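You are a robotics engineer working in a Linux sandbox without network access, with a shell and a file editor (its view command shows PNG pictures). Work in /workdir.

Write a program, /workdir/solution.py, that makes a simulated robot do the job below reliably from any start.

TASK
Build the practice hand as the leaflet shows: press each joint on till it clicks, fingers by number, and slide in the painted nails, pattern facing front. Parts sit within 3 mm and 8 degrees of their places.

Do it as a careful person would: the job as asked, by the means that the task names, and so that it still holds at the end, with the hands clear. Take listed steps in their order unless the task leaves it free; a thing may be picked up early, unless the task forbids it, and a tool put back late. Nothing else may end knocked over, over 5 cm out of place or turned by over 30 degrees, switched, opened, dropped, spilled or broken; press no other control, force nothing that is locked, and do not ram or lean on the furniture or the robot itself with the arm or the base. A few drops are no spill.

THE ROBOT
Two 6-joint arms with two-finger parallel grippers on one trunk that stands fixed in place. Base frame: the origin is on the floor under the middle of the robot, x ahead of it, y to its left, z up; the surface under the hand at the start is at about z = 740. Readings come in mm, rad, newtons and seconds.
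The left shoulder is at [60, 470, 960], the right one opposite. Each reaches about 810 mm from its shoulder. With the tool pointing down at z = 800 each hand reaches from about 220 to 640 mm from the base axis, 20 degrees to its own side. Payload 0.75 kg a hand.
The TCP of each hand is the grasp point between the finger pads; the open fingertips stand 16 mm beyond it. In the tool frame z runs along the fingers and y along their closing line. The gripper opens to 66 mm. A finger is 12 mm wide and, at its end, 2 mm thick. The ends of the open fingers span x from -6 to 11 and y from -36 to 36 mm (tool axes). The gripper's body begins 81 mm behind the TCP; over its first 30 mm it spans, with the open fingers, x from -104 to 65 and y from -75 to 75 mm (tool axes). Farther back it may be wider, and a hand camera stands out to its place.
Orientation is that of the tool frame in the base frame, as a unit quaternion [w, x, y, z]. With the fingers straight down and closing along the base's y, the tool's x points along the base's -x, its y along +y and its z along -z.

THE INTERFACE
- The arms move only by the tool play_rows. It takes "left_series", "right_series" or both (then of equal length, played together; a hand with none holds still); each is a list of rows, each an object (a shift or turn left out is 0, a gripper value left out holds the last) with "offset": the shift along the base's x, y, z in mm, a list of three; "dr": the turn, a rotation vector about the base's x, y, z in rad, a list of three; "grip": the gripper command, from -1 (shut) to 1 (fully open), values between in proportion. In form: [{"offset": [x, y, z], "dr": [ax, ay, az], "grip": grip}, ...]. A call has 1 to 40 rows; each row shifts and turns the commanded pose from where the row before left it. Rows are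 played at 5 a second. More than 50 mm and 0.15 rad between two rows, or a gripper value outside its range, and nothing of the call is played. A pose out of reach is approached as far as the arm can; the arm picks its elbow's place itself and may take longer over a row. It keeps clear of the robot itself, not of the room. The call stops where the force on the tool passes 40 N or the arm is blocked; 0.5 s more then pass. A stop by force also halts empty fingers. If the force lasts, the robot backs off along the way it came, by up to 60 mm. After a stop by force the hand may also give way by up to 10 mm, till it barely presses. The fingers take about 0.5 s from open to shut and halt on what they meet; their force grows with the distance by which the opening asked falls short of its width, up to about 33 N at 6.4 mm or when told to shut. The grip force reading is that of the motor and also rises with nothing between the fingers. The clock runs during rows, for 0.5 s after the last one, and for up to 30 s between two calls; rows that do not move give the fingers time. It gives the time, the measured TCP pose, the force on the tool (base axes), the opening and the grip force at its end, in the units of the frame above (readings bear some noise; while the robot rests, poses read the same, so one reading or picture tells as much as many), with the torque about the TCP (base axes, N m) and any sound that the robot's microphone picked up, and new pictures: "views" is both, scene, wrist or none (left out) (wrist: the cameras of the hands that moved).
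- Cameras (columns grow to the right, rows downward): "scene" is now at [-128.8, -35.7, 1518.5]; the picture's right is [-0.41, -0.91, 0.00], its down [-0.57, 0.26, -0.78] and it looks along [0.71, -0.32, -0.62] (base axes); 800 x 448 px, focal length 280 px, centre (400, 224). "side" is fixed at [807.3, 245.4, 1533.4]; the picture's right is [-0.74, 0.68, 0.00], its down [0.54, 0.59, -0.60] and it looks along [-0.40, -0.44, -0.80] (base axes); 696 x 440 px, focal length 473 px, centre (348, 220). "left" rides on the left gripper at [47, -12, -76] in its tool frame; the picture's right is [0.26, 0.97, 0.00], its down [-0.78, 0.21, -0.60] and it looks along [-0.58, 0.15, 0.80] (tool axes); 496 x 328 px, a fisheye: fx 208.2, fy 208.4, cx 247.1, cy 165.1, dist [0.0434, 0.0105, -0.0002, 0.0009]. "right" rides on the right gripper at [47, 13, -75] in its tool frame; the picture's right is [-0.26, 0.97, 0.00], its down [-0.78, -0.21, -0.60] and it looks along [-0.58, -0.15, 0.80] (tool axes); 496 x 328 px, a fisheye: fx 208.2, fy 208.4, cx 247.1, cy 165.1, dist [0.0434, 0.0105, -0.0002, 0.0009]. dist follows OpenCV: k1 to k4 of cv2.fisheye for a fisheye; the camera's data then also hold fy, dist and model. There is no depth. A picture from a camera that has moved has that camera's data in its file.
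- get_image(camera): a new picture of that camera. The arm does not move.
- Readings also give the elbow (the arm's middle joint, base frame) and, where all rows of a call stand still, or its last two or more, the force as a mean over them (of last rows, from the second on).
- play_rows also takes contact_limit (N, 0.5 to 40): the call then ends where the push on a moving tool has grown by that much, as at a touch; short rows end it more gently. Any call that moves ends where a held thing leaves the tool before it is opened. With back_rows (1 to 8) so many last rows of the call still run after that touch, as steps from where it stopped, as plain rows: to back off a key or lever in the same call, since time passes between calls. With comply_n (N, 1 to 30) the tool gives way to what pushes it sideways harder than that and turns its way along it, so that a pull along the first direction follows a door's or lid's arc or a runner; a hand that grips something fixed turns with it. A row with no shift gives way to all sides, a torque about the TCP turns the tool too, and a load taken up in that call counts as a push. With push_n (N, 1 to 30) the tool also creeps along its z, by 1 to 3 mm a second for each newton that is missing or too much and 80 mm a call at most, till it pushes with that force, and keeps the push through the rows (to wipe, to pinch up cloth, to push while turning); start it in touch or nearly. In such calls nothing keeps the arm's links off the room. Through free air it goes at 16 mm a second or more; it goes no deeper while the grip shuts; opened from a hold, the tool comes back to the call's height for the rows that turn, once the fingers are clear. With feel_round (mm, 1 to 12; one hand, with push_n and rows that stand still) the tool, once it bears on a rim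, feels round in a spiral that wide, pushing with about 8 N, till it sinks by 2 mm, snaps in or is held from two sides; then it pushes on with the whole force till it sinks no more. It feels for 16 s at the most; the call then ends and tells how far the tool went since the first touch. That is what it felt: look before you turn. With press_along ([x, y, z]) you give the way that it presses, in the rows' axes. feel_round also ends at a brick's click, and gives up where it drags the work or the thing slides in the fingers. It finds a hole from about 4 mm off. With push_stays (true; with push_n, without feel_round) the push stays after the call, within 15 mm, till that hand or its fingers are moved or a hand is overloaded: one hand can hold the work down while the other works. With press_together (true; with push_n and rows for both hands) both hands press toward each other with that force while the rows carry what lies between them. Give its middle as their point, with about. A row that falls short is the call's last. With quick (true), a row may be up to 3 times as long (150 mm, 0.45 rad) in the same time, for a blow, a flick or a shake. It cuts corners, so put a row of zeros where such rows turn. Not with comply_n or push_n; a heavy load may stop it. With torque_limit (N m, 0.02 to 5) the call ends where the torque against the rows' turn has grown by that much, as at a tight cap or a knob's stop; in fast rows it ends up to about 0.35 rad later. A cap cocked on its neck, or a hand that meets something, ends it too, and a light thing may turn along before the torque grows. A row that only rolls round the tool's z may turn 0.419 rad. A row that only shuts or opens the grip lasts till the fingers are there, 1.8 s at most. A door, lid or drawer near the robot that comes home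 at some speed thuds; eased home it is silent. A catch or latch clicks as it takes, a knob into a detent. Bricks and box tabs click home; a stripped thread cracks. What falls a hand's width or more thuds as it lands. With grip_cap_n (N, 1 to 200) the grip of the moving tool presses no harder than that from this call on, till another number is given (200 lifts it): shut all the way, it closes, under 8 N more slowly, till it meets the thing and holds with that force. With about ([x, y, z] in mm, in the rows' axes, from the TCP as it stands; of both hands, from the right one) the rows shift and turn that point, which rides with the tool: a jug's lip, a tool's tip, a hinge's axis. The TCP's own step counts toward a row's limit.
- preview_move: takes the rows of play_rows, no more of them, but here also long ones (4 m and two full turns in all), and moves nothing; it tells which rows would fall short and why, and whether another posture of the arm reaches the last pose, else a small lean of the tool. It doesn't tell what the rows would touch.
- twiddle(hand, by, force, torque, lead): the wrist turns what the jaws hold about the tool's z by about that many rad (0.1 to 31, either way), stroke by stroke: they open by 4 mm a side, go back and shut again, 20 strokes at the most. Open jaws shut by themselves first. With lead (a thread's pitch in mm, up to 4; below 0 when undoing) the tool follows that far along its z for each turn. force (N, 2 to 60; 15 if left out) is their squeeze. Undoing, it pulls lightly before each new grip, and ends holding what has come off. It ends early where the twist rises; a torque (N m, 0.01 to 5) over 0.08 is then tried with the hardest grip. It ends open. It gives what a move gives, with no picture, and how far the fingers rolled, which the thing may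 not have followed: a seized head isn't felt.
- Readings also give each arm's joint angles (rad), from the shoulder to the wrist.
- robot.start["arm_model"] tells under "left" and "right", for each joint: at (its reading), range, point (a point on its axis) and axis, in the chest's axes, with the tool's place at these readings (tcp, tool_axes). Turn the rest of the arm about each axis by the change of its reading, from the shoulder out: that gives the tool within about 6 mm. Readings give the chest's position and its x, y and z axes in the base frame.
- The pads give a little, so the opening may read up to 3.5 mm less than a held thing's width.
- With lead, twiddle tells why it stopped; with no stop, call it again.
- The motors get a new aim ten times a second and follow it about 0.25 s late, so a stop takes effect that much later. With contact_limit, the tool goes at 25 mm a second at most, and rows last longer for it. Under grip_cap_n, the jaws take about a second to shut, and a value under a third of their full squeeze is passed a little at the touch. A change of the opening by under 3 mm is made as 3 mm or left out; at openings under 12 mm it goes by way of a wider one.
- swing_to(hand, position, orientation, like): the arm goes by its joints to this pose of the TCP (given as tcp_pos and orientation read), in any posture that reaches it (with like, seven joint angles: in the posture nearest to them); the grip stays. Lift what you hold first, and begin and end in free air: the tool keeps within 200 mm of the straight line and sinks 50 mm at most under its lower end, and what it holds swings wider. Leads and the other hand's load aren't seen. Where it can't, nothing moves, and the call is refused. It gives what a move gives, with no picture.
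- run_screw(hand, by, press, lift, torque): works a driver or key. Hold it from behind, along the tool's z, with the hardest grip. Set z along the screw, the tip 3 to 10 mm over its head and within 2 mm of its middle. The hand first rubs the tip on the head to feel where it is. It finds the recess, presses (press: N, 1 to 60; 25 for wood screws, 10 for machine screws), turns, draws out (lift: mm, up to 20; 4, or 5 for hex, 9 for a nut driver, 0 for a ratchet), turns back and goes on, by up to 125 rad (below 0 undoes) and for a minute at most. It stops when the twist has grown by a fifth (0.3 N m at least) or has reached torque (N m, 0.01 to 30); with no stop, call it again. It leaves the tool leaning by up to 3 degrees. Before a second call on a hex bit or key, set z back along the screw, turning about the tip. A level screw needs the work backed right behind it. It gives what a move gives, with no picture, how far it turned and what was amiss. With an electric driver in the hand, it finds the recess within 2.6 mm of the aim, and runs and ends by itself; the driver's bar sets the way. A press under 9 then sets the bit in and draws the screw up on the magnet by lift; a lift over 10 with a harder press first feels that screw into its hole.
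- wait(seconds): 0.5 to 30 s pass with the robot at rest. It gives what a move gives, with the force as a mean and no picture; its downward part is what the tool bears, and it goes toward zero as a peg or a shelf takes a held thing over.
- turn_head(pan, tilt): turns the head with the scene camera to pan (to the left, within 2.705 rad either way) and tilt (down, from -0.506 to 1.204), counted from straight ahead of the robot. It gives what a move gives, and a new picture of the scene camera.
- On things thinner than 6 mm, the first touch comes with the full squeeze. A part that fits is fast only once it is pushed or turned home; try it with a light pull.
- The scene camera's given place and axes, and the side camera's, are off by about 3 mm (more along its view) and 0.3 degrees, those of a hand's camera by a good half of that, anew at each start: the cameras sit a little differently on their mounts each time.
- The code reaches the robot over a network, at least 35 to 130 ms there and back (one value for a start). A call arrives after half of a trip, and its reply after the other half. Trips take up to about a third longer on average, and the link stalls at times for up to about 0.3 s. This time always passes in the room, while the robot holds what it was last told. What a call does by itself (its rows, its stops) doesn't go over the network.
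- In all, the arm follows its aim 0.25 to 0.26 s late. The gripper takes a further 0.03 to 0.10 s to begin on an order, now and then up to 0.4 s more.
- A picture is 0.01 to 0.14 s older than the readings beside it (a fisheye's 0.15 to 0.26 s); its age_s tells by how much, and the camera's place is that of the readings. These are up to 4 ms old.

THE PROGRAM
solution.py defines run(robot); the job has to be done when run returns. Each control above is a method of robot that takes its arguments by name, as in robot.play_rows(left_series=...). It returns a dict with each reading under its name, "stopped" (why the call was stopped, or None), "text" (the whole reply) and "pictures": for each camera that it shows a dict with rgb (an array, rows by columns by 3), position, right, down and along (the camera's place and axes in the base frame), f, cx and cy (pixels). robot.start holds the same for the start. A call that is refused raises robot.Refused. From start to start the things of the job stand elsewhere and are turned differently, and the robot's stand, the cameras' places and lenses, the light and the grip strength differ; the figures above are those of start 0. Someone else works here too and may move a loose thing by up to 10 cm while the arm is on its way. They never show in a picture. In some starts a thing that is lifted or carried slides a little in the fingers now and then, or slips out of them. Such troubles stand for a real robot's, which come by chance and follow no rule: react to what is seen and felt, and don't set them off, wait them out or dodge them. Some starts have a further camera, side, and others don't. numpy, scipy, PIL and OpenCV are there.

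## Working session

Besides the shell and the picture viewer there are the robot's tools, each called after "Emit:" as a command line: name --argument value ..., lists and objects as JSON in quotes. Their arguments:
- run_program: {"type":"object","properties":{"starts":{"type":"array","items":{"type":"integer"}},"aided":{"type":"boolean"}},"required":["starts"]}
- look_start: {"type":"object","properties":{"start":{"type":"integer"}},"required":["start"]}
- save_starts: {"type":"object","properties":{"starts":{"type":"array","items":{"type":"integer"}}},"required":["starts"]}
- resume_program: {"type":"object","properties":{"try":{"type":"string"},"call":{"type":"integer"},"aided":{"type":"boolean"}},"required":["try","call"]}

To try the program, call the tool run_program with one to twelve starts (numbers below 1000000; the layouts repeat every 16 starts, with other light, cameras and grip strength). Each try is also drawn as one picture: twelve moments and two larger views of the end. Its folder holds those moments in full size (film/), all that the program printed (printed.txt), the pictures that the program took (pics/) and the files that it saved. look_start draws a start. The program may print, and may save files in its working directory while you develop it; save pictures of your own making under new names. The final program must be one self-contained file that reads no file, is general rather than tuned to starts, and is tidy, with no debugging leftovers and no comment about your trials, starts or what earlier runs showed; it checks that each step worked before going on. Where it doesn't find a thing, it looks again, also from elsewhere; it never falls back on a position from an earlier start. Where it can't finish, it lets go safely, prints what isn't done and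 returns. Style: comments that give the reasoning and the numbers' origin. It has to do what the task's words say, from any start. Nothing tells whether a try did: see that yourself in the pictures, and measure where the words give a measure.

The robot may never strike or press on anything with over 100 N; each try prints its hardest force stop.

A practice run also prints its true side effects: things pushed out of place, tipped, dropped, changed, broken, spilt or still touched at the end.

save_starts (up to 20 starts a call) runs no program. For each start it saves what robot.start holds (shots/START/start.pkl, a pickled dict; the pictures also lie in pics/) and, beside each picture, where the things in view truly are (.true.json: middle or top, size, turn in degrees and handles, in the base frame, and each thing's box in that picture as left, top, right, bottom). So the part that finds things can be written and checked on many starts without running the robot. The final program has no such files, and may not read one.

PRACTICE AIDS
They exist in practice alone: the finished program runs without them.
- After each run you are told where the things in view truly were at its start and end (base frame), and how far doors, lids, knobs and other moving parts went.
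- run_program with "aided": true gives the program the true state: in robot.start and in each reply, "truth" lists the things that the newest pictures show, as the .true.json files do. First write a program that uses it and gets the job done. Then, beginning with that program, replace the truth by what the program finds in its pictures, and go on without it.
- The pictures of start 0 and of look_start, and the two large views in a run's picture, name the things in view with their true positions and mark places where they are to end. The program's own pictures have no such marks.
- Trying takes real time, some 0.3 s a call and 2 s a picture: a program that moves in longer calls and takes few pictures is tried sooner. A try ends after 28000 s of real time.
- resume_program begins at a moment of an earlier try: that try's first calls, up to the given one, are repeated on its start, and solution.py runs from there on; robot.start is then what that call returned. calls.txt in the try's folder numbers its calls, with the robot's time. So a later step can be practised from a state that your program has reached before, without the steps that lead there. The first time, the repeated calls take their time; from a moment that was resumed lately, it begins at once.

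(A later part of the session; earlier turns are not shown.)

```bash
cd /workdir; cat src/h_bench.py src/i_scout.py
```

```text
# ---------------------------------------------------------------- what is on the bench

def note(*things):    # DEV
    print(' ', *[t if isinstance(t, str) else np.round(np.array(t) * ([1, 1, 1, 57.3, 57.3, 57.3] if np.size(t) == 6 else 1), 1) for t in things])    # DEV


def describe(M):    # DEV
    z = M[:3, 2]    # DEV
    return 'az%d t%d%s%s' % (np.degrees(np.arctan2(z[1], z[0])), np.degrees(np.arccos(np.clip(-z[2], -1, 1))) + .5, 'H' if M[2, 0] > 0.05 else '', 's' if abs(M[2, 1]) > .1 else '')    # DEV


class Bench:
    """The arms, the kit and what else stands near it, as far as they have been seen."""

    def __init__(self, robot):
        self.robot = robot
        self.arms = [Arm(robot, hand) for hand in SIDE]
        self.board = Frame(np.eye(4), None, board_shapes())
        self.stand = Frame(np.eye(4), self.board, stand_shapes())
        self.parts = []
        self.missing = [Part('cuff'), Part('palm')] + [part for n in COLOUR for part in (
            Part('finger', n), Part('tip'), Part('nail', n))]
        self.clutter = TABLE + 110    # till it has been seen, the table is taken to be as high as the palm
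        self.board_found = False
        self.lay_floor()

    def lay_floor(self):
        """The heights of everything but the kit."""
        places = Relief.places()
        floor = np.maximum(ground(self.board, places), np.ravel(self.clutter))
        floor[places[:, X] < 175] = 893          # the robot's own platform
        floor[np.abs(places[:, Y]) > 590] = 1500    # the hands stay within the robot's width
        if self.board_found:
            # The leaflet leans back somewhere behind the board; there is room there only about the parts that were found.
            aside, behind, _ = apply(inv(self.board.pose), np.c_[places, floor]).T
            foot = 150.
            for x, y, _ in (apply(inv(self.board.pose), part.middle()) for part in self.parts):
                foot = np.maximum(foot, y + 24 - 0.15 * np.abs(aside - x))
            floor = np.maximum(floor, TABLE + 2.5 * (behind - foot))
        self.floor = floor.reshape(Relief.SIZE)

    def held(self, arm):
        return next((part for part in self.parts if part.parent is arm.tool), None)

    def loose(self):
        return [part for part in self.parts if part.parent is None]

    def assembly(self):
        """The stand and what is fast on it; cuff and nails have too much play to tell its pose."""
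        return [self.stand] + [part for part in self.parts if self.stand in part.chain() and part.kind not in ('cuff', 'nail')]

    def landmarks(self):
        return [self.board] + self.assembly()

    def other(self, arm):
        return self.arms[arm is self.arms[0]]

    def lose(self, part):
        part.attach(None)
        part.home, part.last_seen = None, part.middle()
        part.losses += 1
        self.parts.remove(part)
        self.missing.append(part)

    def relief(self, without=(), clouds=()):
        """All that is on the bench but for some parts, and any further clouds of points."""
        bodies = [body for body in [self.board, self.stand] + self.parts if body not in without and self.board_found]
        return Relief(self.floor, [apply(body.world(), body.cloud(1.2)) for body in bodies] + list(clouds))

    def view(self, arm):
        bodies = [self.board, self.stand] + self.parts + arm.jaws + self.other(arm).jaws
        return View(arm.picture(), arm.camera, bodies, arm.tints)

    def sight(self, view, tints):
        return Sight(view, [self.board, self.stand], [jaw for arm in self.arms for jaw in arm.jaws], tints)

    def stand_may_slide(self, mm):
        """The stand is round, so pictures tell little of its turn till the palm is on."""
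        return sliding(mm, mm if self.assembly()[1:] else mm / 15)

    def fit_tool(self, arm, view, stand_within):
        known = len(arm.sightings)
        if known:
            free = {arm.tool: spread(6, 2) if known < 6 else spread(1.5, 0.5), self.stand: self.stand_may_slide(stand_within)}
            return Fit([view], self.landmarks(), free, *(((8, 5, 3, 2), 16) if known < 6 else ((6, 4, 3, 2), 0)))
        # Before its first picture the wrist may be some 4 degrees off, more than one fit can find.
        fits = []
        for roll, spin in ((0, 0), (1, 0), (-1, 0), (0, 1), (0, -1), (1, -1), (-1, 1)):
            arm.tool.pose = arm.pose_at(arm.q + [0, 0, 0, 0.07 * roll, 0, 0.07 * spin])
            fits.append((Fit([view], self.landmarks(), {arm.tool: spread(12, 4)}, (10, 6, 4, 2), 30), arm.tool.pose))
            if fits[-1][0].share() > 0.8:
                break
        fit, arm.tool.pose = max(fits, key=lambda pair: pair[0].hits.sum())
        return fit

    def follow_stand(self, view):
        """Looks for a stand that has slid farther than a fit reaches; tells if it was found."""
        before, found = self.stand.pose, []
        for x, y in sorted(zip(*grid(*[np.arange(-100, 101, 25)] * 2)), key=lambda offset: norm(offset)):
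            self.stand.pose = before @ shift(x, y)
            fit = Fit([view], self.assembly(), {self.stand: sliding(15, 10)}, (8, 5, 3, 2), 20)
            if fit.share() > FOUND and fit.hits.sum() > 40:
                found.append((fit.merit(), self.stand.pose))
                if fit.share() > 0.7:
                    break
        self.stand.pose = max(found, key=lambda pair: pair[0])[1] if found else before
        return bool(found)

    def look(self, arm, stand_within=0.5):
        """Takes a picture and fits the tool's pose to it, and that of the stand, which may have slid."""
        view, tool, stand = self.view(arm), arm.tool.pose, self.stand.pose
        fit = self.fit_tool(arm, view, stand_within)
        if len(arm.sightings) >= 6 and fit.hits[1:].sum() < 0.4 * fit.tried[1:].sum() - 15:
            arm.tool.pose, self.stand.pose = tool, stand
            note('stand?', fit.hits, fit.tried)    # DEV
            fit = self.fit_tool(arm, view, 3 if self.follow_stand(view) else stand_within)
        self.seen(arm, view, fit, tool)    # DEV
        if fit.share() > 0.5:
            arm.learn(fit.information(arm.tool))
        else:
            arm.tool.pose = tool
        return view

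    def locate(self, views, part, prior, search=0, turns=(), least=FOUND):
        """Fits a part to views, also after each of some turns in its own axes; it stays as it was unless it is found."""
        before, home, fits = part.pose, part.home, []

        def attempt(pose, back):
            part.home = None if fits else home
            fit = fit_guess(views, part, pose, prior(pose), search=search)
            # The farther a guess has turned, the more clearly it has to be better; a held part seldom turns at all.
            turned = min(1, norm(untwist(inv(before) @ part.pose)[3:]) / (np.pi / 2 if home is None else 0.5))
            fits.append((fit.merit() - turned * (10 + 0.2 * fit.tried.sum()) - 2 * bool(fits), fit, part.pose, back))
            return max(fits, key=lambda entry: entry[0])[1:]

        fit, pose, back = attempt(before, None)
        hidden = fit.tried.sum() < 10 + 60 * min(fit.share(), 0.25)    # too little of it is in view to doubt it
        for some in () if hidden else turns:
            fit, pose, back = attempt(before @ some, inv(some))
        if back is not None:    # that guess may only have had more luck in finding the place
            fit, pose, _ = attempt(pose @ back, None)
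        found = fit.share() >= least
        part.pose = pose    # DEV
        self.located(views, part, fits, fit, before)    # DEV
        part.pose = pose if found else before
        part.home = pose if found and home is not None and fit is not fits[0][1] else home
        return found or hidden

    def locate_resting(self, view, part, earlier=()):
        """Which way round the part is, is judged with earlier sights of it; where it is, by the view alone."""
        if part.kind == 'nail' and not part.lying():    # seen edge on it is faint, and its slot leaves it little room
            return self.locate([view], part, lambda pose: leeway(pose, 2, 1, 0.4), 6, least=0.35)

        def prior(pose):
            if not part.round or holder_under(self.board, pose[:3, 3]) is not None:
                return leeway(pose, 2, 3 if part.round else 5, 0.4)
            return leeway(pose, 2, 8 if abs(pose[Z, Z]) < 0.7 else 20, 0.4)

        turns = part.lookalikes() if part.round else ()
        if earlier and turns:
            for sight in earlier:
                sight.bodies = sight.fixtures + self.parts
            self.locate([view, *earlier], part, prior, 12, turns)
        found = self.locate([view], part, prior, 12, () if earlier else turns)
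        part.settle()
        return found

    def locate_load(self, views, part, doubt=False):
        """Fits how the part lies in the jaws; it may have slid along them, swung between them or been set square."""
        if self.locate(views, part, part.in_jaws, 0, part.lookalikes() if doubt and part.round else ()):
            return True
        turns = list(turn(Y, rad([-45, -30, -15, 15, 30, 45])))
        if part.grasp['makeshift']:
            turns += list(turn(Z, rad([-45, -30, -15, 15, 30, 45])))
        pads = inv(part.pose) @ shift(PAD_MIDDLE, 0, 12 if part.grasp['makeshift'] else 8)
        return self.locate(views, part, lambda pose: spread((5, 0.5, 5), (4, 10, 6), pose), 24, pads @ turns @ inv(pads))

    def check_loose(self, sight):
        """Gives up the loose parts whose colour is missing where they should be in plain view."""
        for part in self.loose():
            if part.kind != 'nail':
                points = apply(part.world(), part.solids[0].cloud(8) * 0.6 + 0.4 * part.solids[0].middle)
                hues, _, weight = sight.sample(points)
                owner = sight.cast(unit(apply(inv(sight.frame.world()), points)), self.parts)[2]
                plain = (weight > 0.6) & (owner == self.parts.index(part))
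                if plain.mean() > 0.6 and shows(hues[plain], HUES[part.paint]).mean() < 0.15:
                    note('gone', part.name, part.middle())    # DEV
                    self.lose(part)

    def seen(self, *a): pass    # DEV
    def located(self, *a): pass    # DEV
    def checkpoint(self, *a): pass    # DEV


# ---------------------------------------------------------------- moving about and searching

PARKED = np.array([0., -0.55, 2.1, 0., 1.4, 0.])    # folded, straight ahead of the shoulder
# Views of the board: a point of it, then azimuth, tilt and roll of the tool. They
# differ in every joint, so that they also calibrate the arms.
TOUR = {'right': ((120, -25, 0, 5, 0), (70, -15, 30, 25, 0), (250, -90, -45, -10, 0), (200, 0, 70, 20, 0),
                  (210, 105, -10, 5, 0), (150, 15, 0, 25, 0), (290, 0, -70, 10, 0), (150, -25, 0, 0, 150),
                  (10, -45, 0, 28, 0)),
        'left': ((-110, -25, 0, 8, 0), (-70, -15, 20, 25, 0), (-150, -25, -55, 10, 0), (-110, -25, 60, 25, 0),
                 (-50, 15, -10, 33, 0), (-130, -60, 0, 5, 140), (0, -15, 20, 38, 0))}
# The same for the table round the board.
OUTSKIRTS = {'right': ((40, -190, 0, -5, 0), (60, -170, 60, 10, 0), (200, -190, -30, -15, 0), (380, -100, -40, -10, 0),
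                       (350, -150, 20, -10, 0), (70, 110, 20, 30, 0), (130, 130, -10, 25, 0)),
             'left': ((-40, -190, 0, -5, 0), (-60, -170, 60, 10, 0), (-200, -190, -30, -15, 0), (-300, -60, -30, -5, 0),
                      (-70, 110, 20, 30, 0), (-170, 120, -10, 25, 0))}
# Nearly level views past the board's ends, which tell how high the things there are.
FLANKS = {'right': ((390, 20, -30, 55, 0),), 'left': ((-390, 20, -30, 55, 0),)}


def aimed(arm, point, distance, azimuth, tilt, roll=0):
    """Poses of the tool in which its camera has a point in the part of the picture that is free of the jaws."""
    sight = unit(np.array([-0.3, -0.12 * SIDE[arm.hand], 0.95]))
    camera = arm.mount[:3, 3] + np.multiply.outer(distance, sight)
    return shift(*point) @ leaning(azimuth, tilt, roll) @ shift(*-camera.T)


class Scout(Bench):
    """Moves the hands through free air and finds the kit with their cameras."""

    def go(self, arm, pose, at_least=0.):
        """Goes to over a pose, as near to it as is safe without a look."""
        held = self.held(arm)
        load = apply(held.pose, held.cloud(4)) if held else np.zeros((0, 3))
        others = arm_cloud(self.other(arm))
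        up, across = way_to(arm, pose, self.relief([held], [others]), load, at_least)
        # A relief knows no overhangs, and the other hand may be one.
        hand, tree = np.vstack(hand_points(round(arm.width))), KDTree(others)
        gaps = [tree.query(apply(tool, hand), distance_upper_bound=14)[0].min() for tool in arm.pose_at(np.array([arm.q] + up))]
        if min(gaps) < min(gaps[0] - 2, 14):
            raise NoWay('the other hand is over the %s one' % arm.hand)
        if held or arm.width > OPEN - 5:
            arm.follow(up + across)
        else:
            arm.follow(up)
            arm.follow(across or [arm.q], opening=OPEN)

    def park(self, arm):
        """If the other hand is over this one, it has to go first; if both are caught, this one backs out."""
        for _ in range(3):
            for some in (arm, self.other(arm)):
                if np.abs(arm.q - PARKED).max() < 0.2:
                    return
                try:
                    self.go(some, some.pose_at(PARKED))
                except NoWay:
                    if some is not arm:
                        arm.glide(arm.tool.pose @ shift(z=-25))
        raise NoWay('the %s hand finds no way out' % arm.hand)

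    def travel(self, arm, pose, at_least=0.):
        """The other arm first gets out of the way."""
        self.park(self.other(arm))
        self.go(arm, pose, at_least)

    def watch(self, arm, point):
        """Brings the other hand's camera to where it sees a point at right angles to this one's."""
        watcher = self.other(arm)
        azimuth, tilt, distance = grid(np.arange(-90, 91, 15), (10, 22, 35, 48, 60, 72), (140, 160, 185, 220, 260, 300))
        tools = aimed(watcher, point, distance, azimuth, tilt)
        sights = unit(point - apply_each(tools, watcher.mount[:3, 3]))
        costs = (np.where(spare(watcher.joints_for(tools)) > 0, distance / 60, np.inf) + 2 * np.abs(sights[:, Z] + 0.1)
                 + 4 * (sights @ unit(point - arm.camera.world()[:3, 3])) ** 2)
        swings = shift(*point) @ turn(Z, rad([-18, -9, 0, 9, 18])) @ shift(*-point)    # as the part is turned into line
        relief = self.relief(clouds=[apply(swing, arm_cloud(arm)) for swing in swings])
        for k in np.argsort(costs)[:np.isfinite(costs).sum()]:
            if relief.gaps(tools[k:k + 1], np.vstack(hand_points(OPEN)), [22])[0, 0] > 14:
                note('watch', describe(tools[k]), distance[k])    # DEV
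                return self.go(watcher, tools[k])
        raise Trouble('there is no place to watch from')

    def sight_of(self, arm, point, azimuth, tilt, roll=0, distance=230):
        """Looks at a point from about the given side, counted from the shoulder's; None if the hand can't."""
        side, ahead = SIDE[arm.hand], np.degrees(np.arctan2(*(point - shoulder(arm.hand))[1::-1]))
        aside, steeper, farther = grid(np.arange(-30, 31, 15), np.arange(-20, 41, 5), (0, -30, 40))
        tools = aimed(arm, point, distance + farther, ahead + side * azimuth + aside, tilt + steeper, side * roll)
        costs = np.abs(aside) / 15 + np.abs(steeper) / 7 + np.abs(farther) / 25
        clear = self.relief().gaps(tools, np.vstack(hand_points(OPEN, True)), [13])[0] > 15
        costs[~clear | (spare(arm.joints_for(tools)) < 0.1)] = np.inf
        for k in np.argsort(costs)[:min(3, np.isfinite(costs).sum())]:
            try:
                self.travel(arm, tools[k])
            except NoWay:
                continue
            return self.sight(self.look(arm, 2), arm.tints)

    def tour(self, stops):
        return list(filter(None, [self.sight_of(arm, apply(self.board.pose, (x, y, 0)), *angles)
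                                  for arm in self.arms for x, y, *angles in stops[arm.hand]]))

    def circle(self, point):
        """Sights of the table round a point from four sides."""
        point = np.r_[point[:2], TABLE + 15]
        arms = sorted(self.arms, key=lambda arm: norm(point - shoulder(arm.hand)))
        second = arms[1] if norm(point - shoulder(arms[1].hand)) < 720 else arms[0]
        return list(filter(None, [self.sight_of(arm, point, *angles) for arm, angles in (
            (arms[0], (-50, 5)), (arms[0], (0, 25)), (arms[0], (60, 15)), (second, (15, 5)))]))

    def face(self):
        """Sights of the hand on the stand from the front, one by each camera."""
        point = apply(self.stand.world(), (-15, 0, 170))
        return list(filter(None, [self.sight_of(arm, point, -35, 45, 0, 190) for arm in self.arms]))

    def examine(self, nail):
        """Tells which way round a fallen nail lies.

        Its pattern shows through, so only the curve of its ends tells its front; that takes close, slanting looks.
        """
        arm = min(self.arms, key=lambda arm: norm(nail.middle() - shoulder(arm.hand)))
        sights = [self.sight_of(arm, nail.middle(), azimuth, 28, 0, 140) for azimuth in (-70, -20, 30, 80)]
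        sights, guess, fits = [sight for sight in sights if sight], nail.pose, []
        for sight in sights:
            sight.bodies = sight.fixtures + self.parts
        for some in [np.eye(4)] + nail.lookalikes():
            fit = fit_guess(sights, nail, guess @ some, leeway(guess @ some, 3, 8, 2))
            if fit.share() > FOUND:
                fits.append((np.minimum(np.square(fit.misses), 1).mean(), nail.pose))
        note('examine', len(sights), *['%.2f' % fit[0] ** .5 for fit in fits])    # DEV
        nail.pose = min(fits, key=lambda pair: pair[0])[1] if fits else guess
        nail.settle()

    def find_missing(self, sights):
        """Large parts first, as they may hide the others."""
        for sight in sights:
            self.check_loose(sight)
        for names in [('cuff',), ('palm',), ('finger', 'tip')] + [('nail %d' % n,) for n in COLOUR]:
            wanted = [part for part in self.missing if part.name.startswith(names)]
            if wanted and sights:
                method = NailSearch if wanted[0].kind == 'nail' else Search
                for part in method(sights, self.board, self.stand, self.parts, wanted[0].paint).find(wanted):
                    note('found', part.name, part.middle(), 'lying' * int(part.lying()))    # DEV
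                    self.missing.remove(part)
                    self.parts.append(part)
                    if part.last_seen is not None and norm(part.middle() - part.last_seen) > 15:
                        part.shunned = []
                    if part.kind == 'nail' and part.lying():
                        self.examine(part)
        self.lay_floor()

    def doubt_names(self):
        """Gives up the lying fingers and tips, so that they are told apart anew."""
        for part in self.loose():
            if part.round and part.lying():
                self.lose(part)

    def search(self):
        """Looks for the missing parts where they were last seen, then all over the board, then round it."""
        if any(part.round and part.losses % 3 == 2 for part in self.missing):    # it may have been taken for another
            self.doubt_names()
        sights = self.face() if any(part.kind == 'nail' for part in self.missing) else []
        for place in [part.last_seen for part in self.missing if part.last_seen is not None]:
            sights += self.circle(place)
        self.find_missing(sights)
        for stops in (TOUR, OUTSKIRTS):
            if self.missing:
                sights += self.tour(stops)
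                self.find_missing(sights)
        for part in self.missing:
            part.last_seen = None

    def survey(self):
        """Finds the board with the head's camera, then the kit and the clutter with those of the hands."""
        for arm in self.arms:
            self.park(arm)
        for pan, tilt in ((-0.1, 0.75), (-0.4, 0.65), (0.2, 0.85)):
            picture = self.robot.turn_head(pan=pan, tilt=tilt)['pictures']['scene']
            view = View(picture, Frame(camera_pose(picture)), [self.board, self.stand])
            self.board_found = find_board(view, self.board, self.stand)
            if self.board_found:
                break
        else:
            raise Trouble('the board was not found')
        self.lay_floor()
        sights = self.tour(TOUR)
        if min(len(arm.sightings) for arm in self.arms) < 4:
            raise Trouble("the hands' cameras don't make out the board")
        for sight in sights:    # the first pictures gain from what later ones showed of the stand
            Fit([sight], [self.board, self.stand], {sight.frame: spread(1.5, 0.5)}, (4, 3, 2))
        for number, slot in zip(nails_in_rack(sights, self.board), RACK_SLOTS):
            nail = next(part for part in self.missing if part.name == 'nail %d' % number)
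            nail.pose = self.board.pose @ shift(*slot)
            self.missing.remove(nail)
            self.parts.append(nail)
        self.find_missing(sights)
        if self.missing:
            sights += self.tour(OUTSKIRTS)
            self.doubt_names()
            self.find_missing(sights)
        sights.append(self.sight(view, []))
        for stops in (None, FLANKS):    # the hands only go low once they know where they may
            sights += self.tour(stops) if stops else []
            self.clutter = clutter(sights, self.board, self.parts)
            self.lay_floor()
```

```bash
cd /workdir; ls -d runs/* 2>/dev/null | tail -20; ls; grep -h ' put ' runs/*/notes.txt 2>/dev/null | tail -60 | cut -c1-200
```

```text
runs/043_start20
runs/044_start20
runs/045_start23
runs/045_start24
runs/046_start24
runs/047_start24
runs/048_start24
runs/049_start24
runs/050_start21
runs/050_start22
runs/051_start16
runs/051_start18
runs/052_start32
runs/052_start37
runs/053_start34
runs/053_start38
runs/054_start33
runs/054_start35
runs/055_start39
runs/055_start51
dev
pics
runs
shots
solution.py
src
start0
tools
v
[653] put [-0.5  0.4  1.7  0.8  0.1  0.4] [-6.6 -5.3  9. ] at [ 345.  -160.   748.8] az117 t23 lying
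[669] put [ 0.  -0.2  1.7  0.   1.  -0.3] [-7.1 -4.1  5.5] at [ 390.  -260.   757.6] az-164 t38H
[740] put [ 1.2  0.5 -0.3  0.7 -0.4 -0.2] [ 1.4 -0.4  3.1] at [ 390.  -160.   757.6] az90 t52
[756] put [-1.6 -1.1  0.8  0.5  0.1  0.1] [-8.  -4.6  7. ] at [ 390.  -260.   748.8] az-76 t11H lying
[772] put [ 2.2  1.2  2.   0.4 -0.8 -0. ] [8.7 4.  7.9] at [ 390.  -260.   757.6] az-164 t38H
[56] put [-0.8  0.6 -0.1 -0.7 -0.4 -0. ] [-3.   6.6  2.7] at [345.   40.  750.8] az-25 t0
[115] put [ 0.  -1.3 -0.1 -0.8 -0.8  0.1] [ 0.7 -0.9  0.4] at [390.  -60.  782.6] az-90 t45
[169] put [-0.1  0.2 -0.5  0.8 -0.1  0.3] [-4.5 -4.4  1.6] at [345.  -60.  748.9] az149 t13Hs lying
[187] put [-0.1  0.6 -0.9 -0.5  0.2  0.7] [-3.2 -4.7  1.6] at [345.  -60.  748.9] az22 t2 lying
[203] put [ 0.1  1.8  1.2  1.8 -1.   0.1] [ 0.3 -0.7  3.9] at [345.   40.  753.9] az118 t38H
[428] put [ 0.1  1.  -0.  -0.4  0.2 -0.2] [1.1 1.6 6.5] at [390.   40.  748.8] az52 t21 lying
[448] put [ 1.3 -1.2  3.1  0.6  0.8  0.1] [-3.1  3.   4.9] at [390.   40.  757.6] az-87 t44H
[488] put [ 1.  -0.9  0.2  0.3  0.1  0.5] [-1.8  3.3  3.3] at [390.   40.  757.6] az1 t44
[506] put [ 0.3  0.5  1.6 -1.2  0.6 -0.1] [-5.4 -5.5  5.4] at [390.  -60.  748.8] az-6 t17H lying
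[525] put [-0.9 -0.3  0.8 -0.2  0.7  0.5] [-5.6 -3.2  5.8] at [ 345.  -160.   757.6] az176 t53
[592] put [ 0.5  0.7  0.6  0.3  0.2 -0.2] [-2.7 -1.8  4.7] at [390.  -60.  757.6] az90 t59
[653] put [ 2.1  2.2  2.6  0.8 -0.2 -1. ] [-2.1 -3.5  1.1] at [345.  -60.  748.8] az-82 t13H lying
[669] put [ 0.7  0.5  1.4  0.3  0.7 -0.2] [-6.1 -1.1  7.5] at [ 390.  -260.   757.6] az179 t38H
[724] put [-0.2  1.   0.8  0.4 -0.2  0.2] [1.4 4.  7.2] at [345.  -60.  748.8] az-48 t26 lying
[740] put [ 0.1 -0.6  0.9 -0.8  0.8 -0.4] [-5.1 -4.1  3.6] at [ 345.  -260.   757.6] az-121 t46H
[796] put [ 0.5  0.6 -0.   0.2  0.  -0.1] [-0.4  1.6  3.6] at [390.  -60.  757.6] az-1 t31
[56] put [ 1.1 -0.3 -0.2  0.2  0.1  0.7] [ 2.5 -1.4  6.9] at [345.   40.  750.8] az52 t1
[132] put [ 0.7 -0.2 -0.6 -0.2 -0.9  0.4] [ 0.7 -0.3  0.4] at [390.  -60.  782.6] az-90 t44
[195] put [ 0.3  0.2  1.7 -0.5  0.1 -0.6] [-3.6 -8.1  3.7] at [390.   40.  748.9] az19 t29s lying
[212] put [-0.5  0.1  0.6  0.4  1.1 -0.2] [-5.4  3.3  4.1] at [390.   40.  753.9] az-120 t54
[56] put [ 1.4 -1.6  1.1 -0.7 -0.4 -0.2] [ 2.7 -4.4  7. ] at [390.   40.  750.8] az-30 t0
[134] put [ 1.3 -0.1 -0.4 -0.7 -0.6  0.7] [ 1.1 -1.1  0.4] at [390.  -60.  782.6] az-90 t45
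[200] put [ 0.2  0.6  1.   0.1 -0.4  0. ] [-5.6 -6.4  1.5] at [390.  -60.  748.9] az-175 t7s lying
[217] put [ 3.2 -3.8 11.8 -2.8 -2.6  0.2] [-0.2  3.2 13.6] at [390.  -60.  753.9] az-86 t45H
[256] put [-0.2 -0.5 -0.4 -0.8  0.6 -0. ] [-5.  -7.1  4. ] at [390.  -60.  748.9] az13 t6s lying
[278] put [-0.3  0.7 -0.6  0.8  0.6 -0.3] [-4.3  2.6  2.7] at [390.   40.  753.9] az-105 t51
[503] put [-1.  -0.4  0.6 -0.4  0.5 -0.2] [-6.1 -7.2  4.5] at [345.  -60.  748.8] az-170 t5 lying
[519] put [ 0.1  1.1  1.8  0.6 -0.4 -0.1] [-6.6 -5.6  2.9] at [345.   40.  757.6] az134 t39H
[563] put [ 0.7 -0.7  0.1  0.2  0.4  0.3] [-2.4  3.   3.8] at [345.   40.  757.6] az-91 t52
[580] put [ 3.1 -1.6  1.9  0.1 -0.3 -1.5] [ -5.1 -11.4  10.9] at [345.  -60.  748.8] az161 t3 lying
[597] put [ 0.2 -0.3  0.7 -0.3  0.8  0.2] [-6.6 -4.   4.2] at [ 345.  -160.   757.6] az-179 t38H
[638] put [ 0.3 -0.9  1.1 -0.2 -0.1  0.8] [-2.1  3.2  3.3] at [ 390.  -160.   757.6] az-76 t52
[657] put [ 1.4  0.1  2.2  0.5 -1.1 -0.8] [0.5 0.2 8.3] at [ 390.  -260.   748.8] az-88 t31 lying
[697] put [ 1.5 -0.5  0.5  0.5 -1.2 -0.3] [ 1.2 -1.  12.6] at [ 390.  -360.   748.8] az-156 t7s lying
[713] put [-1.2  1.6  1.8  1.  -0.7  1. ] [-6.3 -7.   2.9] at [345.  140.  757.6] az104 t46H
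[756] put [-0.4 -0.6 -0.5  0.1  0.6 -0.3] [-3.8  1.4  4. ] at [345.  140.  757.6] az-104 t51
[777] put [-0.5  0.3  0.3  0.  -0.2  0. ] [-1.8 -0.3  9. ] at [ 390.  -360.   748.8] az-151 t9s lying
[793] put [-0.3  0.6  1.7  1.1 -0.6  0.5] [-5.3 -6.7  3.4] at [345.  -60.  757.6] az148 t38H
[895] put [ 0.8  1.5  1.8  0.1 -0.   0.3] [-4.2 -4.   5.8] at [390.  -60.  757.6] az90 t46H
[56] put [ 1.3 -1.1 -0.4  0.4  0.1  0.3] [-2.2  5.7  3.9] at [345.   40.  750.8] az-26 t1
[129] put [ 1.1 -0.6 -0.3 -0.6 -0.8  0.4] [-0.1  1.4  3.3] at [390.  -60.  782.6] az-91 t45
[193] put [-0.8 -0.9 -0.3 -0.1  0.3 -0.1] [-6.  -6.9  5. ] at [390.  -60.  748.9] az16 t7s lying
[212] put [ 0.1 -0.6  0.7  0.6  0.7 -0.1] [-3.4  1.4  3.9] at [390.   40.  753.9] az-88 t38H
[419] put [ 0.8  0.2  0.9  0.7 -0.3  0.3] [-1.1  0.4  5.9] at [ 390.  -160.   748.8] az-98 t17 lying
[436] put [-0.4 -0.3  0.8 -0.3  0.2  0.3] [-4.6 -4.5  4. ] at [345.  -60.  757.6] az149 t38H
[477] put [ 0.5 -1.3  0.9 -0.   0.4  0.7] [-2.5  3.2  4. ] at [390.  -60.  757.6] az-91 t50
[499] put [ 1.  -0.6  4.5 -0.  -1.5  0.6] [-2.3 -4.2 14.8] at [ 390.  -160.   748.8] az-30 t12s lying
[516] put [ 1.3  3.   1.2  2.  -0.8 -0.4] [ 3.3 -0.4  8.4] at [345.   40.  757.6] az134 t38H
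[555] put [-0.9 -1.8 -0.4 -0.7  0.1 -0.6] [ 1.1 -0.4  3. ] at [390.   40.  757.6] az-76 t51
[575] put [ 0.1 -0.2  1.5  0.2  0.2  0.1] [-5.8 -6.8  8.5] at [ 390.  -160.   748.8] az105 t28 lying
[591] put [-1.2  0.9  1.3 -0.9  0.6  0.1] [-3.4 -4.6  2.9] at [345.  140.  757.6] az97 t48H
[640] put [0.4 0.  0.1 0.6 0.5 0. ] [-2.7  1.5  3. ] at [390.  140.  757.6] az-135 t52
[657] put [-0.2 -0.2  1.5  0.3  0.1  0.7] [-5.1 -0.9  6.4] at [ 390.  -360.   748.8] az101 t32s lying
[680] put [-0.2  0.   0.6  0.1 -0.3 -0.1] [-5.9 -3.6  3.2] at [ 345.  -160.   757.6] az174 t45
[723] put [-1.4 -1.3  0.6 -0.   0.1  0.6] [-5.   5.2  3.7] at [ 390.  -160.   757.6] az-74 t46
```

```bash
cd /workdir; cat src/d_arm.py; cat dev/rig.py; cat dev/t30.py
```

```text
# ---------------------------------------------------------------- one arm

OPEN, FULL_SQUEEZE = 66., 200
# Dead band of each joint (rad): how far its aim has to turn back before it follows. These
# lie at the low end of the measured bands, since too much would overshoot. Joint 2 carries
# the arm, so its band is given for a reach of 500 mm and grows with the reach.
BAND = np.array([9, 21, 13, 3.5, 3, 10]) / 1000
# Stiffness of the joints (N mm a rad), from pressing on the table.
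STIFFNESS = np.array([240, 240, 240, 150, 150, 150]) * 1000.
STILL = [np.zeros(6)] * 3    # after three such rows the arm is within 0.2 mm of its rest
# What the calibration may find: joint offsets, sag of joints 2, 3 and 5, the
# shoulder's shift and turn, and the camera's shift and turn on its mount.
TOLERANCES = np.r_[0.03, 0.03, 0.03, 0.08, 0.04, 0.04, 0.015, 0.015, 0.015, 6, 6, 6, 0.008, 0.008, 0.002,
                   1.5, 1.5, 1.5, 0.004, 0.004, 0.004]


class Trouble(Exception):
    """A step that didn't work out; it may be tried anew."""


class Stopped(Trouble):
    """The robot ended a move early."""


class Arm:
    """Moves an arm in true coordinates, which its camera teaches it."""

    def __init__(self, robot, hand):
        self.robot, self.hand = robot, hand
        self.slack = np.zeros(6)          # where each aim stands in its dead band, from -0.5 to 0.5
        self.aim = None                   # the joints' aims, while the tool bears on something
        self.bands = BAND.copy()
        self.errors = np.zeros(len(TOLERANCES))
        self.sightings = []
        self.correction = np.eye(4)       # what the last picture showed beyond the calibration
        self.tool = Frame(np.eye(4))
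        self.camera = Frame(np.eye(4), self.tool)
        self.jaws = [Frame(np.eye(4), self.tool, jaw_shapes(side)) for side in (1, -1)]
        self.tints = []
        self.clicked = False
        self.squeeze = FULL_SQUEEZE
        self.take(robot.start)
        self.mount = inv(self.read) @ camera_pose(robot.start['pictures'][hand])
        self.camera.pose = self.mount

    def take(self, reply):
        """Takes over the readings of a reply."""
        w, x, y, z = reply[self.hand + '_orientation']
        self.read = shift(*reply[self.hand + '_tcp_pos'])
        self.read[:3, :3] = Rotation.from_quat([x, y, z, w]).as_matrix()
        self.q = np.delete(reply[self.hand + '_joint angles'], 2)
        self.width = reply[self.hand + '_gripper_width']
        self.force = np.array(reply[self.hand + '_wrist_force'])
        self.reply = reply
        self.tool.pose = self.correction @ self.modelled(self.q, self.read, self.errors)
        for jaw, side in zip(self.jaws, (1, -1)):
            jaw.pose = shift(y=side * self.width / 2)

    # Calibration

    def joint_errors(self, q, errors):
        """True minus read joint angles; the sag follows each link's lever."""
        upper, lower = np.sin(q[..., 1] + ELBOW_KINK), np.sin(q[..., 1] + q[..., 2])
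        wrist = np.sin(q[..., 1] + q[..., 2] + q[..., 4] * np.cos(q[..., 3]))
        none = 0 * upper
        return errors[:6] + np.stack([none, errors[6] * (upper + 0.6 * lower - 1.3), errors[7] * (lower - 0.9), none,
                                      errors[8] * (wrist - 0.5), none], -1)

    def base_error(self, errors):
        at = shift(*shoulder(self.hand))
        return at @ twist(errors[9:15]) @ inv(at)

    def modelled(self, q, read, errors):
        true = forward(self.hand, q + self.joint_errors(q, errors))
        return self.base_error(errors) @ true @ inv(forward(self.hand, q)) @ read

    def pose_at(self, q):
        """The true pose of the tool at these joint readings."""
        return self.base_error(self.errors) @ forward(self.hand, q + self.joint_errors(q, self.errors))

    def joints_for(self, pose, *longest):
        """The joint readings at which the tool truly has this pose."""
        true = inverse(self.hand, inv(self.base_error(self.errors)) @ pose, *longest)
        return true - self.joint_errors(true, self.errors)

    def learn(self, information):
        """Adds the pose in which a picture showed the camera to the calibration."""
        seen = self.camera.world()
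        # The calibration leaves about 0.5 mm and 0.2 degrees, however sharp a picture is.
        floor = np.linalg.inv(spread(0.5, 0.2))
        weight = np.linalg.cholesky(np.linalg.inv(np.linalg.inv(information) + floor)).T
        self.sightings = [s for s in self.sightings if norm(s[0] - self.q) > 0.15][-60:]
        self.sightings.append((self.q, self.read, inv(seen @ inv(self.camera.pose)), self.camera.pose, weight))
        q, read, back, mount, weights = map(np.array, zip(*self.sightings))

        def misses(errors):
            off = back @ self.modelled(q, read, errors) @ self.mount @ twist(errors[15:]) @ inv(mount)
            return np.einsum('nij,nj->ni', weights, untwist(off))

        for _ in range(3 if len(q) < 10 else 1):
            miss = misses(self.errors)
            slopes = np.stack([(misses(self.errors + 0.01 * e) - miss) / 0.01 for e in np.diag(TOLERANCES)], -1)
            trust = 1 / (1 + (miss ** 2).sum(1) / 30 * (len(q) > 4))
            normal = np.einsum('nia,n,nib->ab', slopes, trust, slopes) + np.eye(len(TOLERANCES))
            pull = np.einsum('nia,n,ni->a', slopes, trust, miss) + self.errors / TOLERANCES
            self.errors = self.errors - TOLERANCES * np.linalg.solve(normal, pull)
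        self.uncertainty = np.linalg.inv(normal)
        self.camera.pose = self.mount @ twist(self.errors[15:])
        self.tool.pose = seen @ inv(self.camera.pose)
        self.believe()

    def believe(self):
        """Keeps the tool's pose as pictures have just shown it for the moves near here."""
        self.correction = self.tool.pose @ inv(self.modelled(self.q, self.read, self.errors))

    # Motion

    def at(self, point):
        return apply(self.tool.pose, point)

    def band(self, q):
        reach = norm((forward(self.hand, q)[:3, 3] - shoulder(self.hand))[:2])
        return self.bands * [1, reach / 500, 1, 1, 1, 1]

    def play(self, steps, opening=None, **options):
        """Plays rows of shift and turn."""
        if self.aim is not None:
            self.aim = inverse(self.hand, functools.reduce(stepped, steps, forward(self.hand, self.aim)))
        rows = [{'offset': np.round(s[:3], 3).tolist(), 'dr': np.round(s[3:], 5).tolist()} for s in steps]
        if opening is not None:    # the jaws get 0.4 s before the arm moves
            rows = [{'grip': float(np.clip(2 * opening / OPEN - 1, -1, 1))}, {'offset': [0, 0, 0]}] + rows
        for first in range(0, len(rows), 40):
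            reply = self.robot.play_rows(**{self.hand + '_series': rows[first:first + 40]}, **options)
            self.take(reply)
            self.clicked |= any(line.startswith('heard') and ('snap' in line or 'click' in line)
                                for line in reply['text'].split('\n'))
            if reply['stopped'] or 'out of reach' in reply['text']:
                self.slack, self.aim = np.zeros(6), None
                raise Stopped('the %s hand was stopped: %s' % (self.hand, reply['stopped'] or 'out of reach'))

    def follow(self, path, pace=1., **options):
        """Goes along straight lines in joint space through the given joint angles."""
        if not len(path):
            return
        aims, now, self.aim = [self.q + self.slack * self.band(self.q)], self.q, None
        for q in path:
            band = self.band(q)
            slack = np.clip(self.slack + 6 * (q - now) / band, -0.5, 0.5)
            aims += [aims[-1] + (slack - self.slack) * band + 0.02 * (q - now), q + slack * band]
            now, self.slack = q, slack
        fine = np.concatenate([np.linspace(a, b, 30)[:-1] for a, b in zip(aims, aims[1:])] + [aims[-1:]])
        poses = forward(self.hand, fine)
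        # A row may be 50 mm and 0.15 rad long; the joints, too, are kept to small steps.
        cost = np.max([norm(np.diff(poses[:, :3, 3], axis=0), axis=1) / 44,
                       norm(untwist(poses[1:] @ inv(poses[:-1]))[:, 3:], axis=1) / 0.13,
                       np.abs(np.diff(fine, axis=0)).max(1) / 0.16], 0) / pace
        run = np.r_[0, np.cumsum(cost + 1e-9)]
        # The first and last rows are half as long, to start and stop softly.
        count = int(run[-1]) + 2
        at = np.r_[0, (np.arange(count - 1) + 0.5) / (count - 1), 1] * run[-1]
        poses = forward(self.hand, np.stack([np.interp(at, run, column) for column in fine.T], 1))
        # The farther the arm reaches, the lower it hangs: 0.038 mm a mm, measured.
        poses[:, Z, 3] += 0.038 * norm((poses[:, :3, 3] - shoulder(self.hand))[:, :2], axis=1)
        if np.abs(now - self.q).max() > 0.4:
            self.correction = np.eye(4)    # it only holds near the posture of its picture
        self.play([step_between(a, b) for a, b in zip(poses, poses[1:])] + STILL, **options)

    def line_to(self, pose):
        """Joint angles along a straight line from the tool to a true pose."""
        step = step_between(self.tool.pose, pose)
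        count = int(max(norm(step[:3]) / 15, norm(step[3:]) / 0.1)) + 1
        path = self.joints_for(np.array([stepped(self.tool.pose, step * k / count) for k in range(count + 1)]))
        return path[1:] - path[0] + self.q

    def glide(self, pose, pace=0.4, **options):
        self.follow(self.line_to(pose), pace, **options)

    def command_for(self, by, point):
        """The shift to ask for so that a point of the tool shifts by so much, and each joint's share of it.

        The aim isn't turned for this: turns come out some 5 mrad off, shifts don't.
        """
        slopes, band = jacobian(self.hand, self.q, point), self.band(self.q)
        joints_per_mm = np.linalg.inv(slopes)[:, :3]
        step = np.array(by, float)
        for _ in range(400):
            asked = joints_per_mm @ step
            lost = np.clip(asked, (-0.5 - self.slack) * band, (0.5 - self.slack) * band)
            miss = by - slopes[:3] @ (asked - lost)
            step += 0.3 * unit(miss) * max(0, norm(miss) - 0.45)    # less isn't worth turning a joint back for
        return step, asked - lost, lost / band

    def nudge(self, by, point=(0, 0, 0)):
        """Shifts a point of the tool, allowing for the joints' dead bands; returns what adapt learns from."""
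        step, turned, taken_up = self.command_for(by, point)
        before, count = self.q, int(norm(step) / 6) + 1
        self.slack = self.slack + taken_up
        self.play([np.r_[step / count, 0, 0, 0]] * count + STILL)
        return turned, self.q - before, taken_up

    def adapt(self, meant, turned, taken_up):
        """Learns from how far the three large joints turned in a nudge through free air."""
        way = np.sign(meant) * [1, 1, 1, 0, 0, 0]
        # One that hasn't stirred is still short of its band's end; one that turned back shows the band's width.
        stuck = (np.abs(turned) < 0.0005) & (np.abs(meant) > 0.0007)
        self.slack = self.slack - 0.15 * way * stuck
        wider = (0.4 * (meant - turned) * way + 0.12 * self.bands * np.abs(way) * stuck) * (np.abs(taken_up) > 0.8)
        self.bands = np.clip(self.bands + wider, 0.7 * BAND, 1.6 * BAND)

    def lower(self, point, place, within, shares=(0.3, 0.35, 0.45, 0.55, 1)):
        """Brings a point of the tool down to a true place in free air, mending its sideways miss on the way.

        Joint 2 has the widest dead band, and going down in steps never turns it back.
        """
        for attempt in range(2):
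            if attempt:
                self.nudge(place - self.at(point) + 11 * UP, point)
            for share in shares:
                miss = place - self.at(point)
                if share == 1 and miss[Z] > -0.5 and norm(miss[:2]) < within:
                    break
                self.adapt(*self.nudge([miss[X], miss[Y], min(share * miss[Z], -0.8)], point))
            if norm((place - self.at(point))[:2]) < 1.5 * within:
                break

    def brace(self):
        """From here on the tool may be held up by something, so its aim is kept track of."""
        self.aim, self.anchor = self.q + self.slack * self.band(self.q), self.read

    def bear(self, point, force):
        """Presses a point of the tool with a force on what it touches.

        The joints are springs of about 2 mm a newton in all, so the aim lies far beyond the tool. Each
        gets the lag that its share of the force takes; a plain shift would press askew by 35 degrees.
        """
        if self.aim is None:
            self.brace()
        slopes = jacobian(self.hand, self.q, point)
        self.slack = np.clip(600 * np.linalg.solve(slopes, np.r_[unit(force), 0, 0, 0]), -0.5, 0.5)
        # The tool stays where the work has pushed it, but not turned: a part is a hinge between the pads.
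        rest = self.q + np.linalg.solve(slopes, np.r_[0, 0, 0, step_between(self.read, self.anchor)[3:]])
        aim = rest + self.slack * self.band(self.q) + force @ slopes[:3] / STIFFNESS
        poses = forward(self.hand, np.linspace(self.aim, aim, int(np.abs(aim - self.aim).max() / 0.012) + 2))
        self.play([step_between(a, b) for a, b in zip(poses, poses[1:])] + STILL)

    def ease(self, point):
        self.bear(point, np.zeros(3))
        self.aim = None

    def touch_down(self, point):
        """Lowers a point of the tool till it lags 2 mm behind its aim, then lets it rest there with 1 N."""
        self.brace()
        owed = 0
        for _ in range(12):
            was = self.at(point)[Z]
            self.nudge(-1.5 * UP, point)
            owed = max(0, owed + 1.5 - (was - self.at(point)[Z]))
            if owed > 2:
                break
        self.bear(point, -UP)

    def grip(self, opening, squeeze=None):
        """The squeeze (N) lasts till another is given."""
        if squeeze in (None, self.squeeze):
            return self.play(STILL[:2], opening)
        self.squeeze = squeeze
        self.play(STILL * 2, opening, grip_cap_n=squeeze)

    def picture(self):
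        """A picture at rest: the fisheye's are up to 0.26 s old, so the arm first stands still for a row."""
        self.play(STILL[:1], views='wrist')
        return self.reply['pictures'][self.hand]
from dbg import *
import sol,traceback
KIND={'cuff':'cuff','palm':'palm','fingertip':'tip','finger':'finger','thumb':'finger','nail':'nail'}
def fmt(t):
    if isinstance(t,str): return t
    return str(np.round(np.array(t,float)*([1,1,1,57.3,57.3,57.3] if np.size(t)==6 else 1),1))
def log(*things):
    with open('notes.txt','a') as f: f.write('[%d] '%R[0].n+' '.join(fmt(t) for t in things if not (isinstance(t,str) and not t))+'\n')
R=[None];sol.note=log
class Quiet(Spy):
    def __getattr__(s,k):
        if k.startswith('__'): raise AttributeError(k)
        def f(**kw):
            r=getattr(s._r,k)(**kw);s.n+=1
            ex=[l[:170] for l in r['text'].split('\n') if l and not l.startswith(('left_','right_','time_s','chest','head','left joints','right joints','truth','stops so far','pictures','taken'))]
            if ex or r.get('stopped'): log('TEXT',str(ex),str(r.get('stopped'))[:40])
            if r.get('truth'): s.truth=r['truth']
            with open('calls.pkl','ab') as g: pickle.dump((s.n,k,kw,{a:b for a,b in r.items() if a not in('pictures','text')}),g)
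            return r
        return f
def bname(s,b): return getattr(b,'name','board' if b is s.board else 'stand' if b is s.stand else 'jaw%d'%(1 if b.solids[0].middle[1]>0 else -1))
class Rig(Job):
    def view(s,arm):
        v=super().view(arm);v.file='pics/%03d_%s.png'%(s.robot.n,arm.hand);return v
    def trace(s,tag,V,fitted):
        with open('trace.pkl','ab') as f:
            pickle.dump((s.robot.n,tag,[(getattr(v,'file',None),v.frame.world(),[(bname(s,b),b.world(),b in fitted) for b in v.bodies]) for v in V]),f)
    def seen(s,arm,view,fit,before):
        V=view if isinstance(view,list) else [view];s.trace('look',V,fit.bodies)
        log('   look',arm.hand[0],' '.join('%s %d/%d'%(bname(s,b).replace(' ','')[:7],h,t) for b,h,t in zip(fit.bodies,fit.hits,fit.tried) if t>5),step_between(before,arm.tool.pose),'stand',untwist(s.stand.pose)[[0,1,5]]*[1,1,57.3])
    def located(s,views,part,fits,fit,before):
        s.trace('locate',views,[part])
        log('   locate',part.name,'%d/%d'%(fit.hits.sum(),fit.tried.sum()),'' if fit.share()>=FOUND else 'FAILED',untwist(inv(before)@part.pose),str([int(f[0]) for f in fits]) if fits[1:] else '')
    def checkpoint(s,joint):
        r=s.robot;s.call=r.n;log('=====',joint.name,'t=%d'%s.arms[0].reply['time_s'])
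        bodies=s.parts+s.missing;G=[p.grasps for p in bodies];f=s.floor
        for a in s.arms+[s]: a.robot=None
        for p in bodies: p.grasps=None;p.clouds={}
        s.floor=None;s.board.clouds={};s.stand.clouds={}
        pickle.dump(s,open('s%04d.pkl'%r.n,'wb'));s.floor=f
        for a in s.arms+[s]: a.robot=r
        for p,g in zip(bodies,G): p.grasps=g
def spotline(J): return ', '.join('%s %d %.2f'%(n,m,sh) for n,(m,sh,M) in sorted(J.items(),key=lambda x:-x[1][0])[:4])
def told(s,spot,J): log('   spot',spot,spotline(J))
Search.told=told
def load_state(path):
    s=pickle.load(open('/workdir/runs/'+path,'rb'))
    for p in s.parts+s.missing:
        q=Part(p.kind,p.number);p.grasps,p.shapes,p.solids,p.length=q.grasps,q.shapes,q.solids,q.length
        for k,v in vars(q).items(): vars(p).setdefault(k,v)
        if vars(p).pop('fixed',False): p.home=p.pose
    if isinstance(s.stations,list):
        s.stations={Joint('nail',j.number,j.onto,j.seat@turn(Z,rad(a)),10,False):abs(a)/3 for j in s.stations for a in ((0,-4,4) if j.number else (0,))}
    for f in [j for a in s.arms for j in zip(a.jaws,(1,-1))]: f[0].shapes=f[0].solids=jaw_shapes(f[1]);f[0].clouds={}
    vars(s).setdefault('undone',[])
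    for p in s.parts+s.missing:
        if p.grasp is not None and 'pinch' not in p.grasp.dtype.names:
            g=np.zeros(1,GRASP)
            for k in p.grasp.dtype.names: g[k]=p.grasp[k]
            p.grasp=g
    for a in s.arms:
        vars(a).setdefault('squeeze',200)
        if 'casts' in vars(a): a.tints=a.casts
    for a in s.arms:
        for f in [a.tool,a.camera]+a.jaws+[s.board,s.stand]: vars(f).setdefault('home',None)
    s.lay_floor();return s
def resume(robot,path):
    robot=R[0]=Quiet(robot);s=load_state(path);robot.n=s.call
    for a in s.arms+[s]: a.robot=robot
    for a in s.arms: a.take(robot.start)
    return s
def go(robot,path=None,until=None,most=4):
    t=time.time()
    if path: job=resume(robot,path)
    else: R[0]=Quiet(robot);job=Rig(R[0])
    class Done(Exception): pass
    cp=Rig.checkpoint;count={}
    def checkpoint(s,j):
        cp(s,j);count[j.name]=count.get(j.name,0)+1
        if j.name==until or count[j.name]>most: raise Done
    Rig.checkpoint=checkpoint
    try:
        if path: job.survey=lambda:None;Rig.survey=lambda s:None;del job.survey
        job.attempt(job.work);job.finish()
    except Done: print('stopped early')
    except Exception: print(traceback.format_exc()[-900:])
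    print('calls',R[0].n,'real %d s'%(time.time()-t),'cpu %d'%time.process_time())
def dropping(numbers):
    "opens the jaws part way along the first carry of these nails"
    todo=dict(numbers)
    def go_(s,arm,pose,at_least=0.):
        p=s.held(arm)
        if p and p.kind=='nail' and p.number in todo:
            u=todo.pop(p.number);up,across=way_to(arm,pose,s.relief([p],[arm_cloud(s.other(arm))]),apply(p.pose,p.cloud(4)),at_least)
            Q=np.array([arm.q]+up+across);run=np.r_[0,np.cumsum(norm(np.diff(Q,axis=0),axis=1))];k=np.searchsorted(run,u*run[-1])
            arm.follow(list(Q[1:k])+[np.array([np.interp(u*run[-1],run,c) for c in Q.T])]);arm.grip(30);log('DROPPED',p.name,p.middle());raise Stopped('dropped on purpose')
        return Job.go(s,arm,pose,at_least)
    Rig.go=go_
"""kinematic dry run of the planner on the true layouts"""
from t17 import *
import io,contextlib
class Kin:
    class Refused(Exception): pass
    def __init__(s,st):
        s.start=pickle.load(open(f'/workdir/shots/{st}/start.pkl','rb'));s.r={k:v for k,v in s.start.items() if k!='pictures'};s.n=0;s.rows=0;s.hold=18;s.minspare=9
        s.M={h:forward(h,np.delete(s.r[h+'_joint angles'],2)) for h in SIDE}
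    def play_rows(s,views=None,grip_cap_n=None,**kw):
        (k,rows),=kw.items();h=k.split('_')[0];M=s.M[h];s.n+=1;s.rows+=len(rows)
        reach=lambda M:norm((M[:3,3]-shoulder(h))[:2])
        for r in rows:
            six=np.r_[r.get('offset',[0,0,0]),r.get('dr',[0,0,0])]
            assert norm(six[:3])<=50 and norm(six[3:])<=.15,six
            N=stepped(M,six);N[2,3]-=.038*(reach(N)-reach(M));M=N
            if 'grip' in r: s.r[h+'_gripper_width']=33*(r['grip']+1) or s.hold
            s.minspare=min(s.minspare,spare(inverse(h,M)))
        s.M[h]=M;q=inverse(h,M);x,y,z,w=Rotation.from_matrix(M[:3,:3]).as_quat()
        s.r.update({h+'_tcp_pos':M[:3,3].copy(),h+'_orientation':[w,x,y,z],h+'_joint angles':np.insert(q,2,0),'text':'','stopped':None});return dict(s.r)
class Dry(Job):
    def look(s,*a): pass
    def view(s,*a): pass
    def sight(s,*a): pass
    def check_loose(s,*a): pass
    def look_for(s,part,arm): s.robot.hold=18 if part.round else None
    def locate_load(s,*a): return True
    def confirm(s,*a): return True
    def search(s):
        s.parts+=s.missing;s.missing=[]
    def pick(s,part,plan):
        c,arm,g=plan.first_grasp();s.robot.hold=g['width'][0];s.look_for=lambda *a:0
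        s.txt.append('| %s@%d,%d %.1f %s %s%s'%(part.name,*part.middle()[:2],c,arm.hand[0],describe(part.world()@g['pose'][0]),'*'*int(g['makeshift'][0]>0)));super().pick(part,plan)
    def checkpoint(s,j):
        t=' '.join(s.txt)
        if t and (s.loud or t.count('|')>2 or '*' in t or 'blocker' in t or 'early' in t or 'nail' in t): print('  ',t,'%.0fs'%(time.time()-s.t))
        s.txt=[];s.t=time.time()
def press(s):
    s.arm.glide(s.joint.world()@inv(s.part.pose));s.hands.txt.append('> '+('' if s.joint.final else 'station%d '%s.joint.number)+describe(s.arm.tool.pose));return True
Fitting.press=press;Fitting.clicked=lambda s:False;Fitting.look=lambda *a:0
sol.BAND[:]=1e-5
def dry(st,loud=False,change=None):
    r=Kin(st);w=Dry(r);w.txt=[];w.loud=loud;w.t=t=time.time()
    sol.note=lambda *a:w.txt.append(str(a)) if a[0] in('early','blocker') or loud and a[0]=='watch' else 0
    w.board.pose=shift(543,-98 if st==0 else -48,748)@turn(Z,rad(-90));w.board_found=True;w.parts=true_parts(st);w.missing=[]
    for k in range(5-sum(p.kind=='tip' for p in w.parts)):
        p=Part('tip');p.pose=shift(511+30*k,-372,750)@turn(Z,rad(59))@turn(X,rad(90))@shift(z=-18);w.parts.append(p)
    for n,c in zip((4,3,1,5,2),RACK_SLOTS):
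        if not any(p.name=='nail %d'%n for p in w.parts): p=Part('nail',n);p.pose=w.board.pose@shift(*c);w.parts.append(p)
    if change: change(w)
    w.clutter=np.where((PL[:,0]>555)&(PL[:,1]<-405),810,740.);w.lay_floor();print('== start',st,len(w.parts))
    try:
        for a in w.arms: w.park(a)
        w.build()
    except Trouble as e: print('GIVE UP',e)
    w.checkpoint(0);w.finish();print('   calls',r.n,'rows',r.rows,'spare %.2f'%r.minspare,'%.0fs'%(time.time()-t))
if __name__=='__main__':
    for a in sys.argv[1:]: dry(abs(int(a)),a[0]=='+')
```

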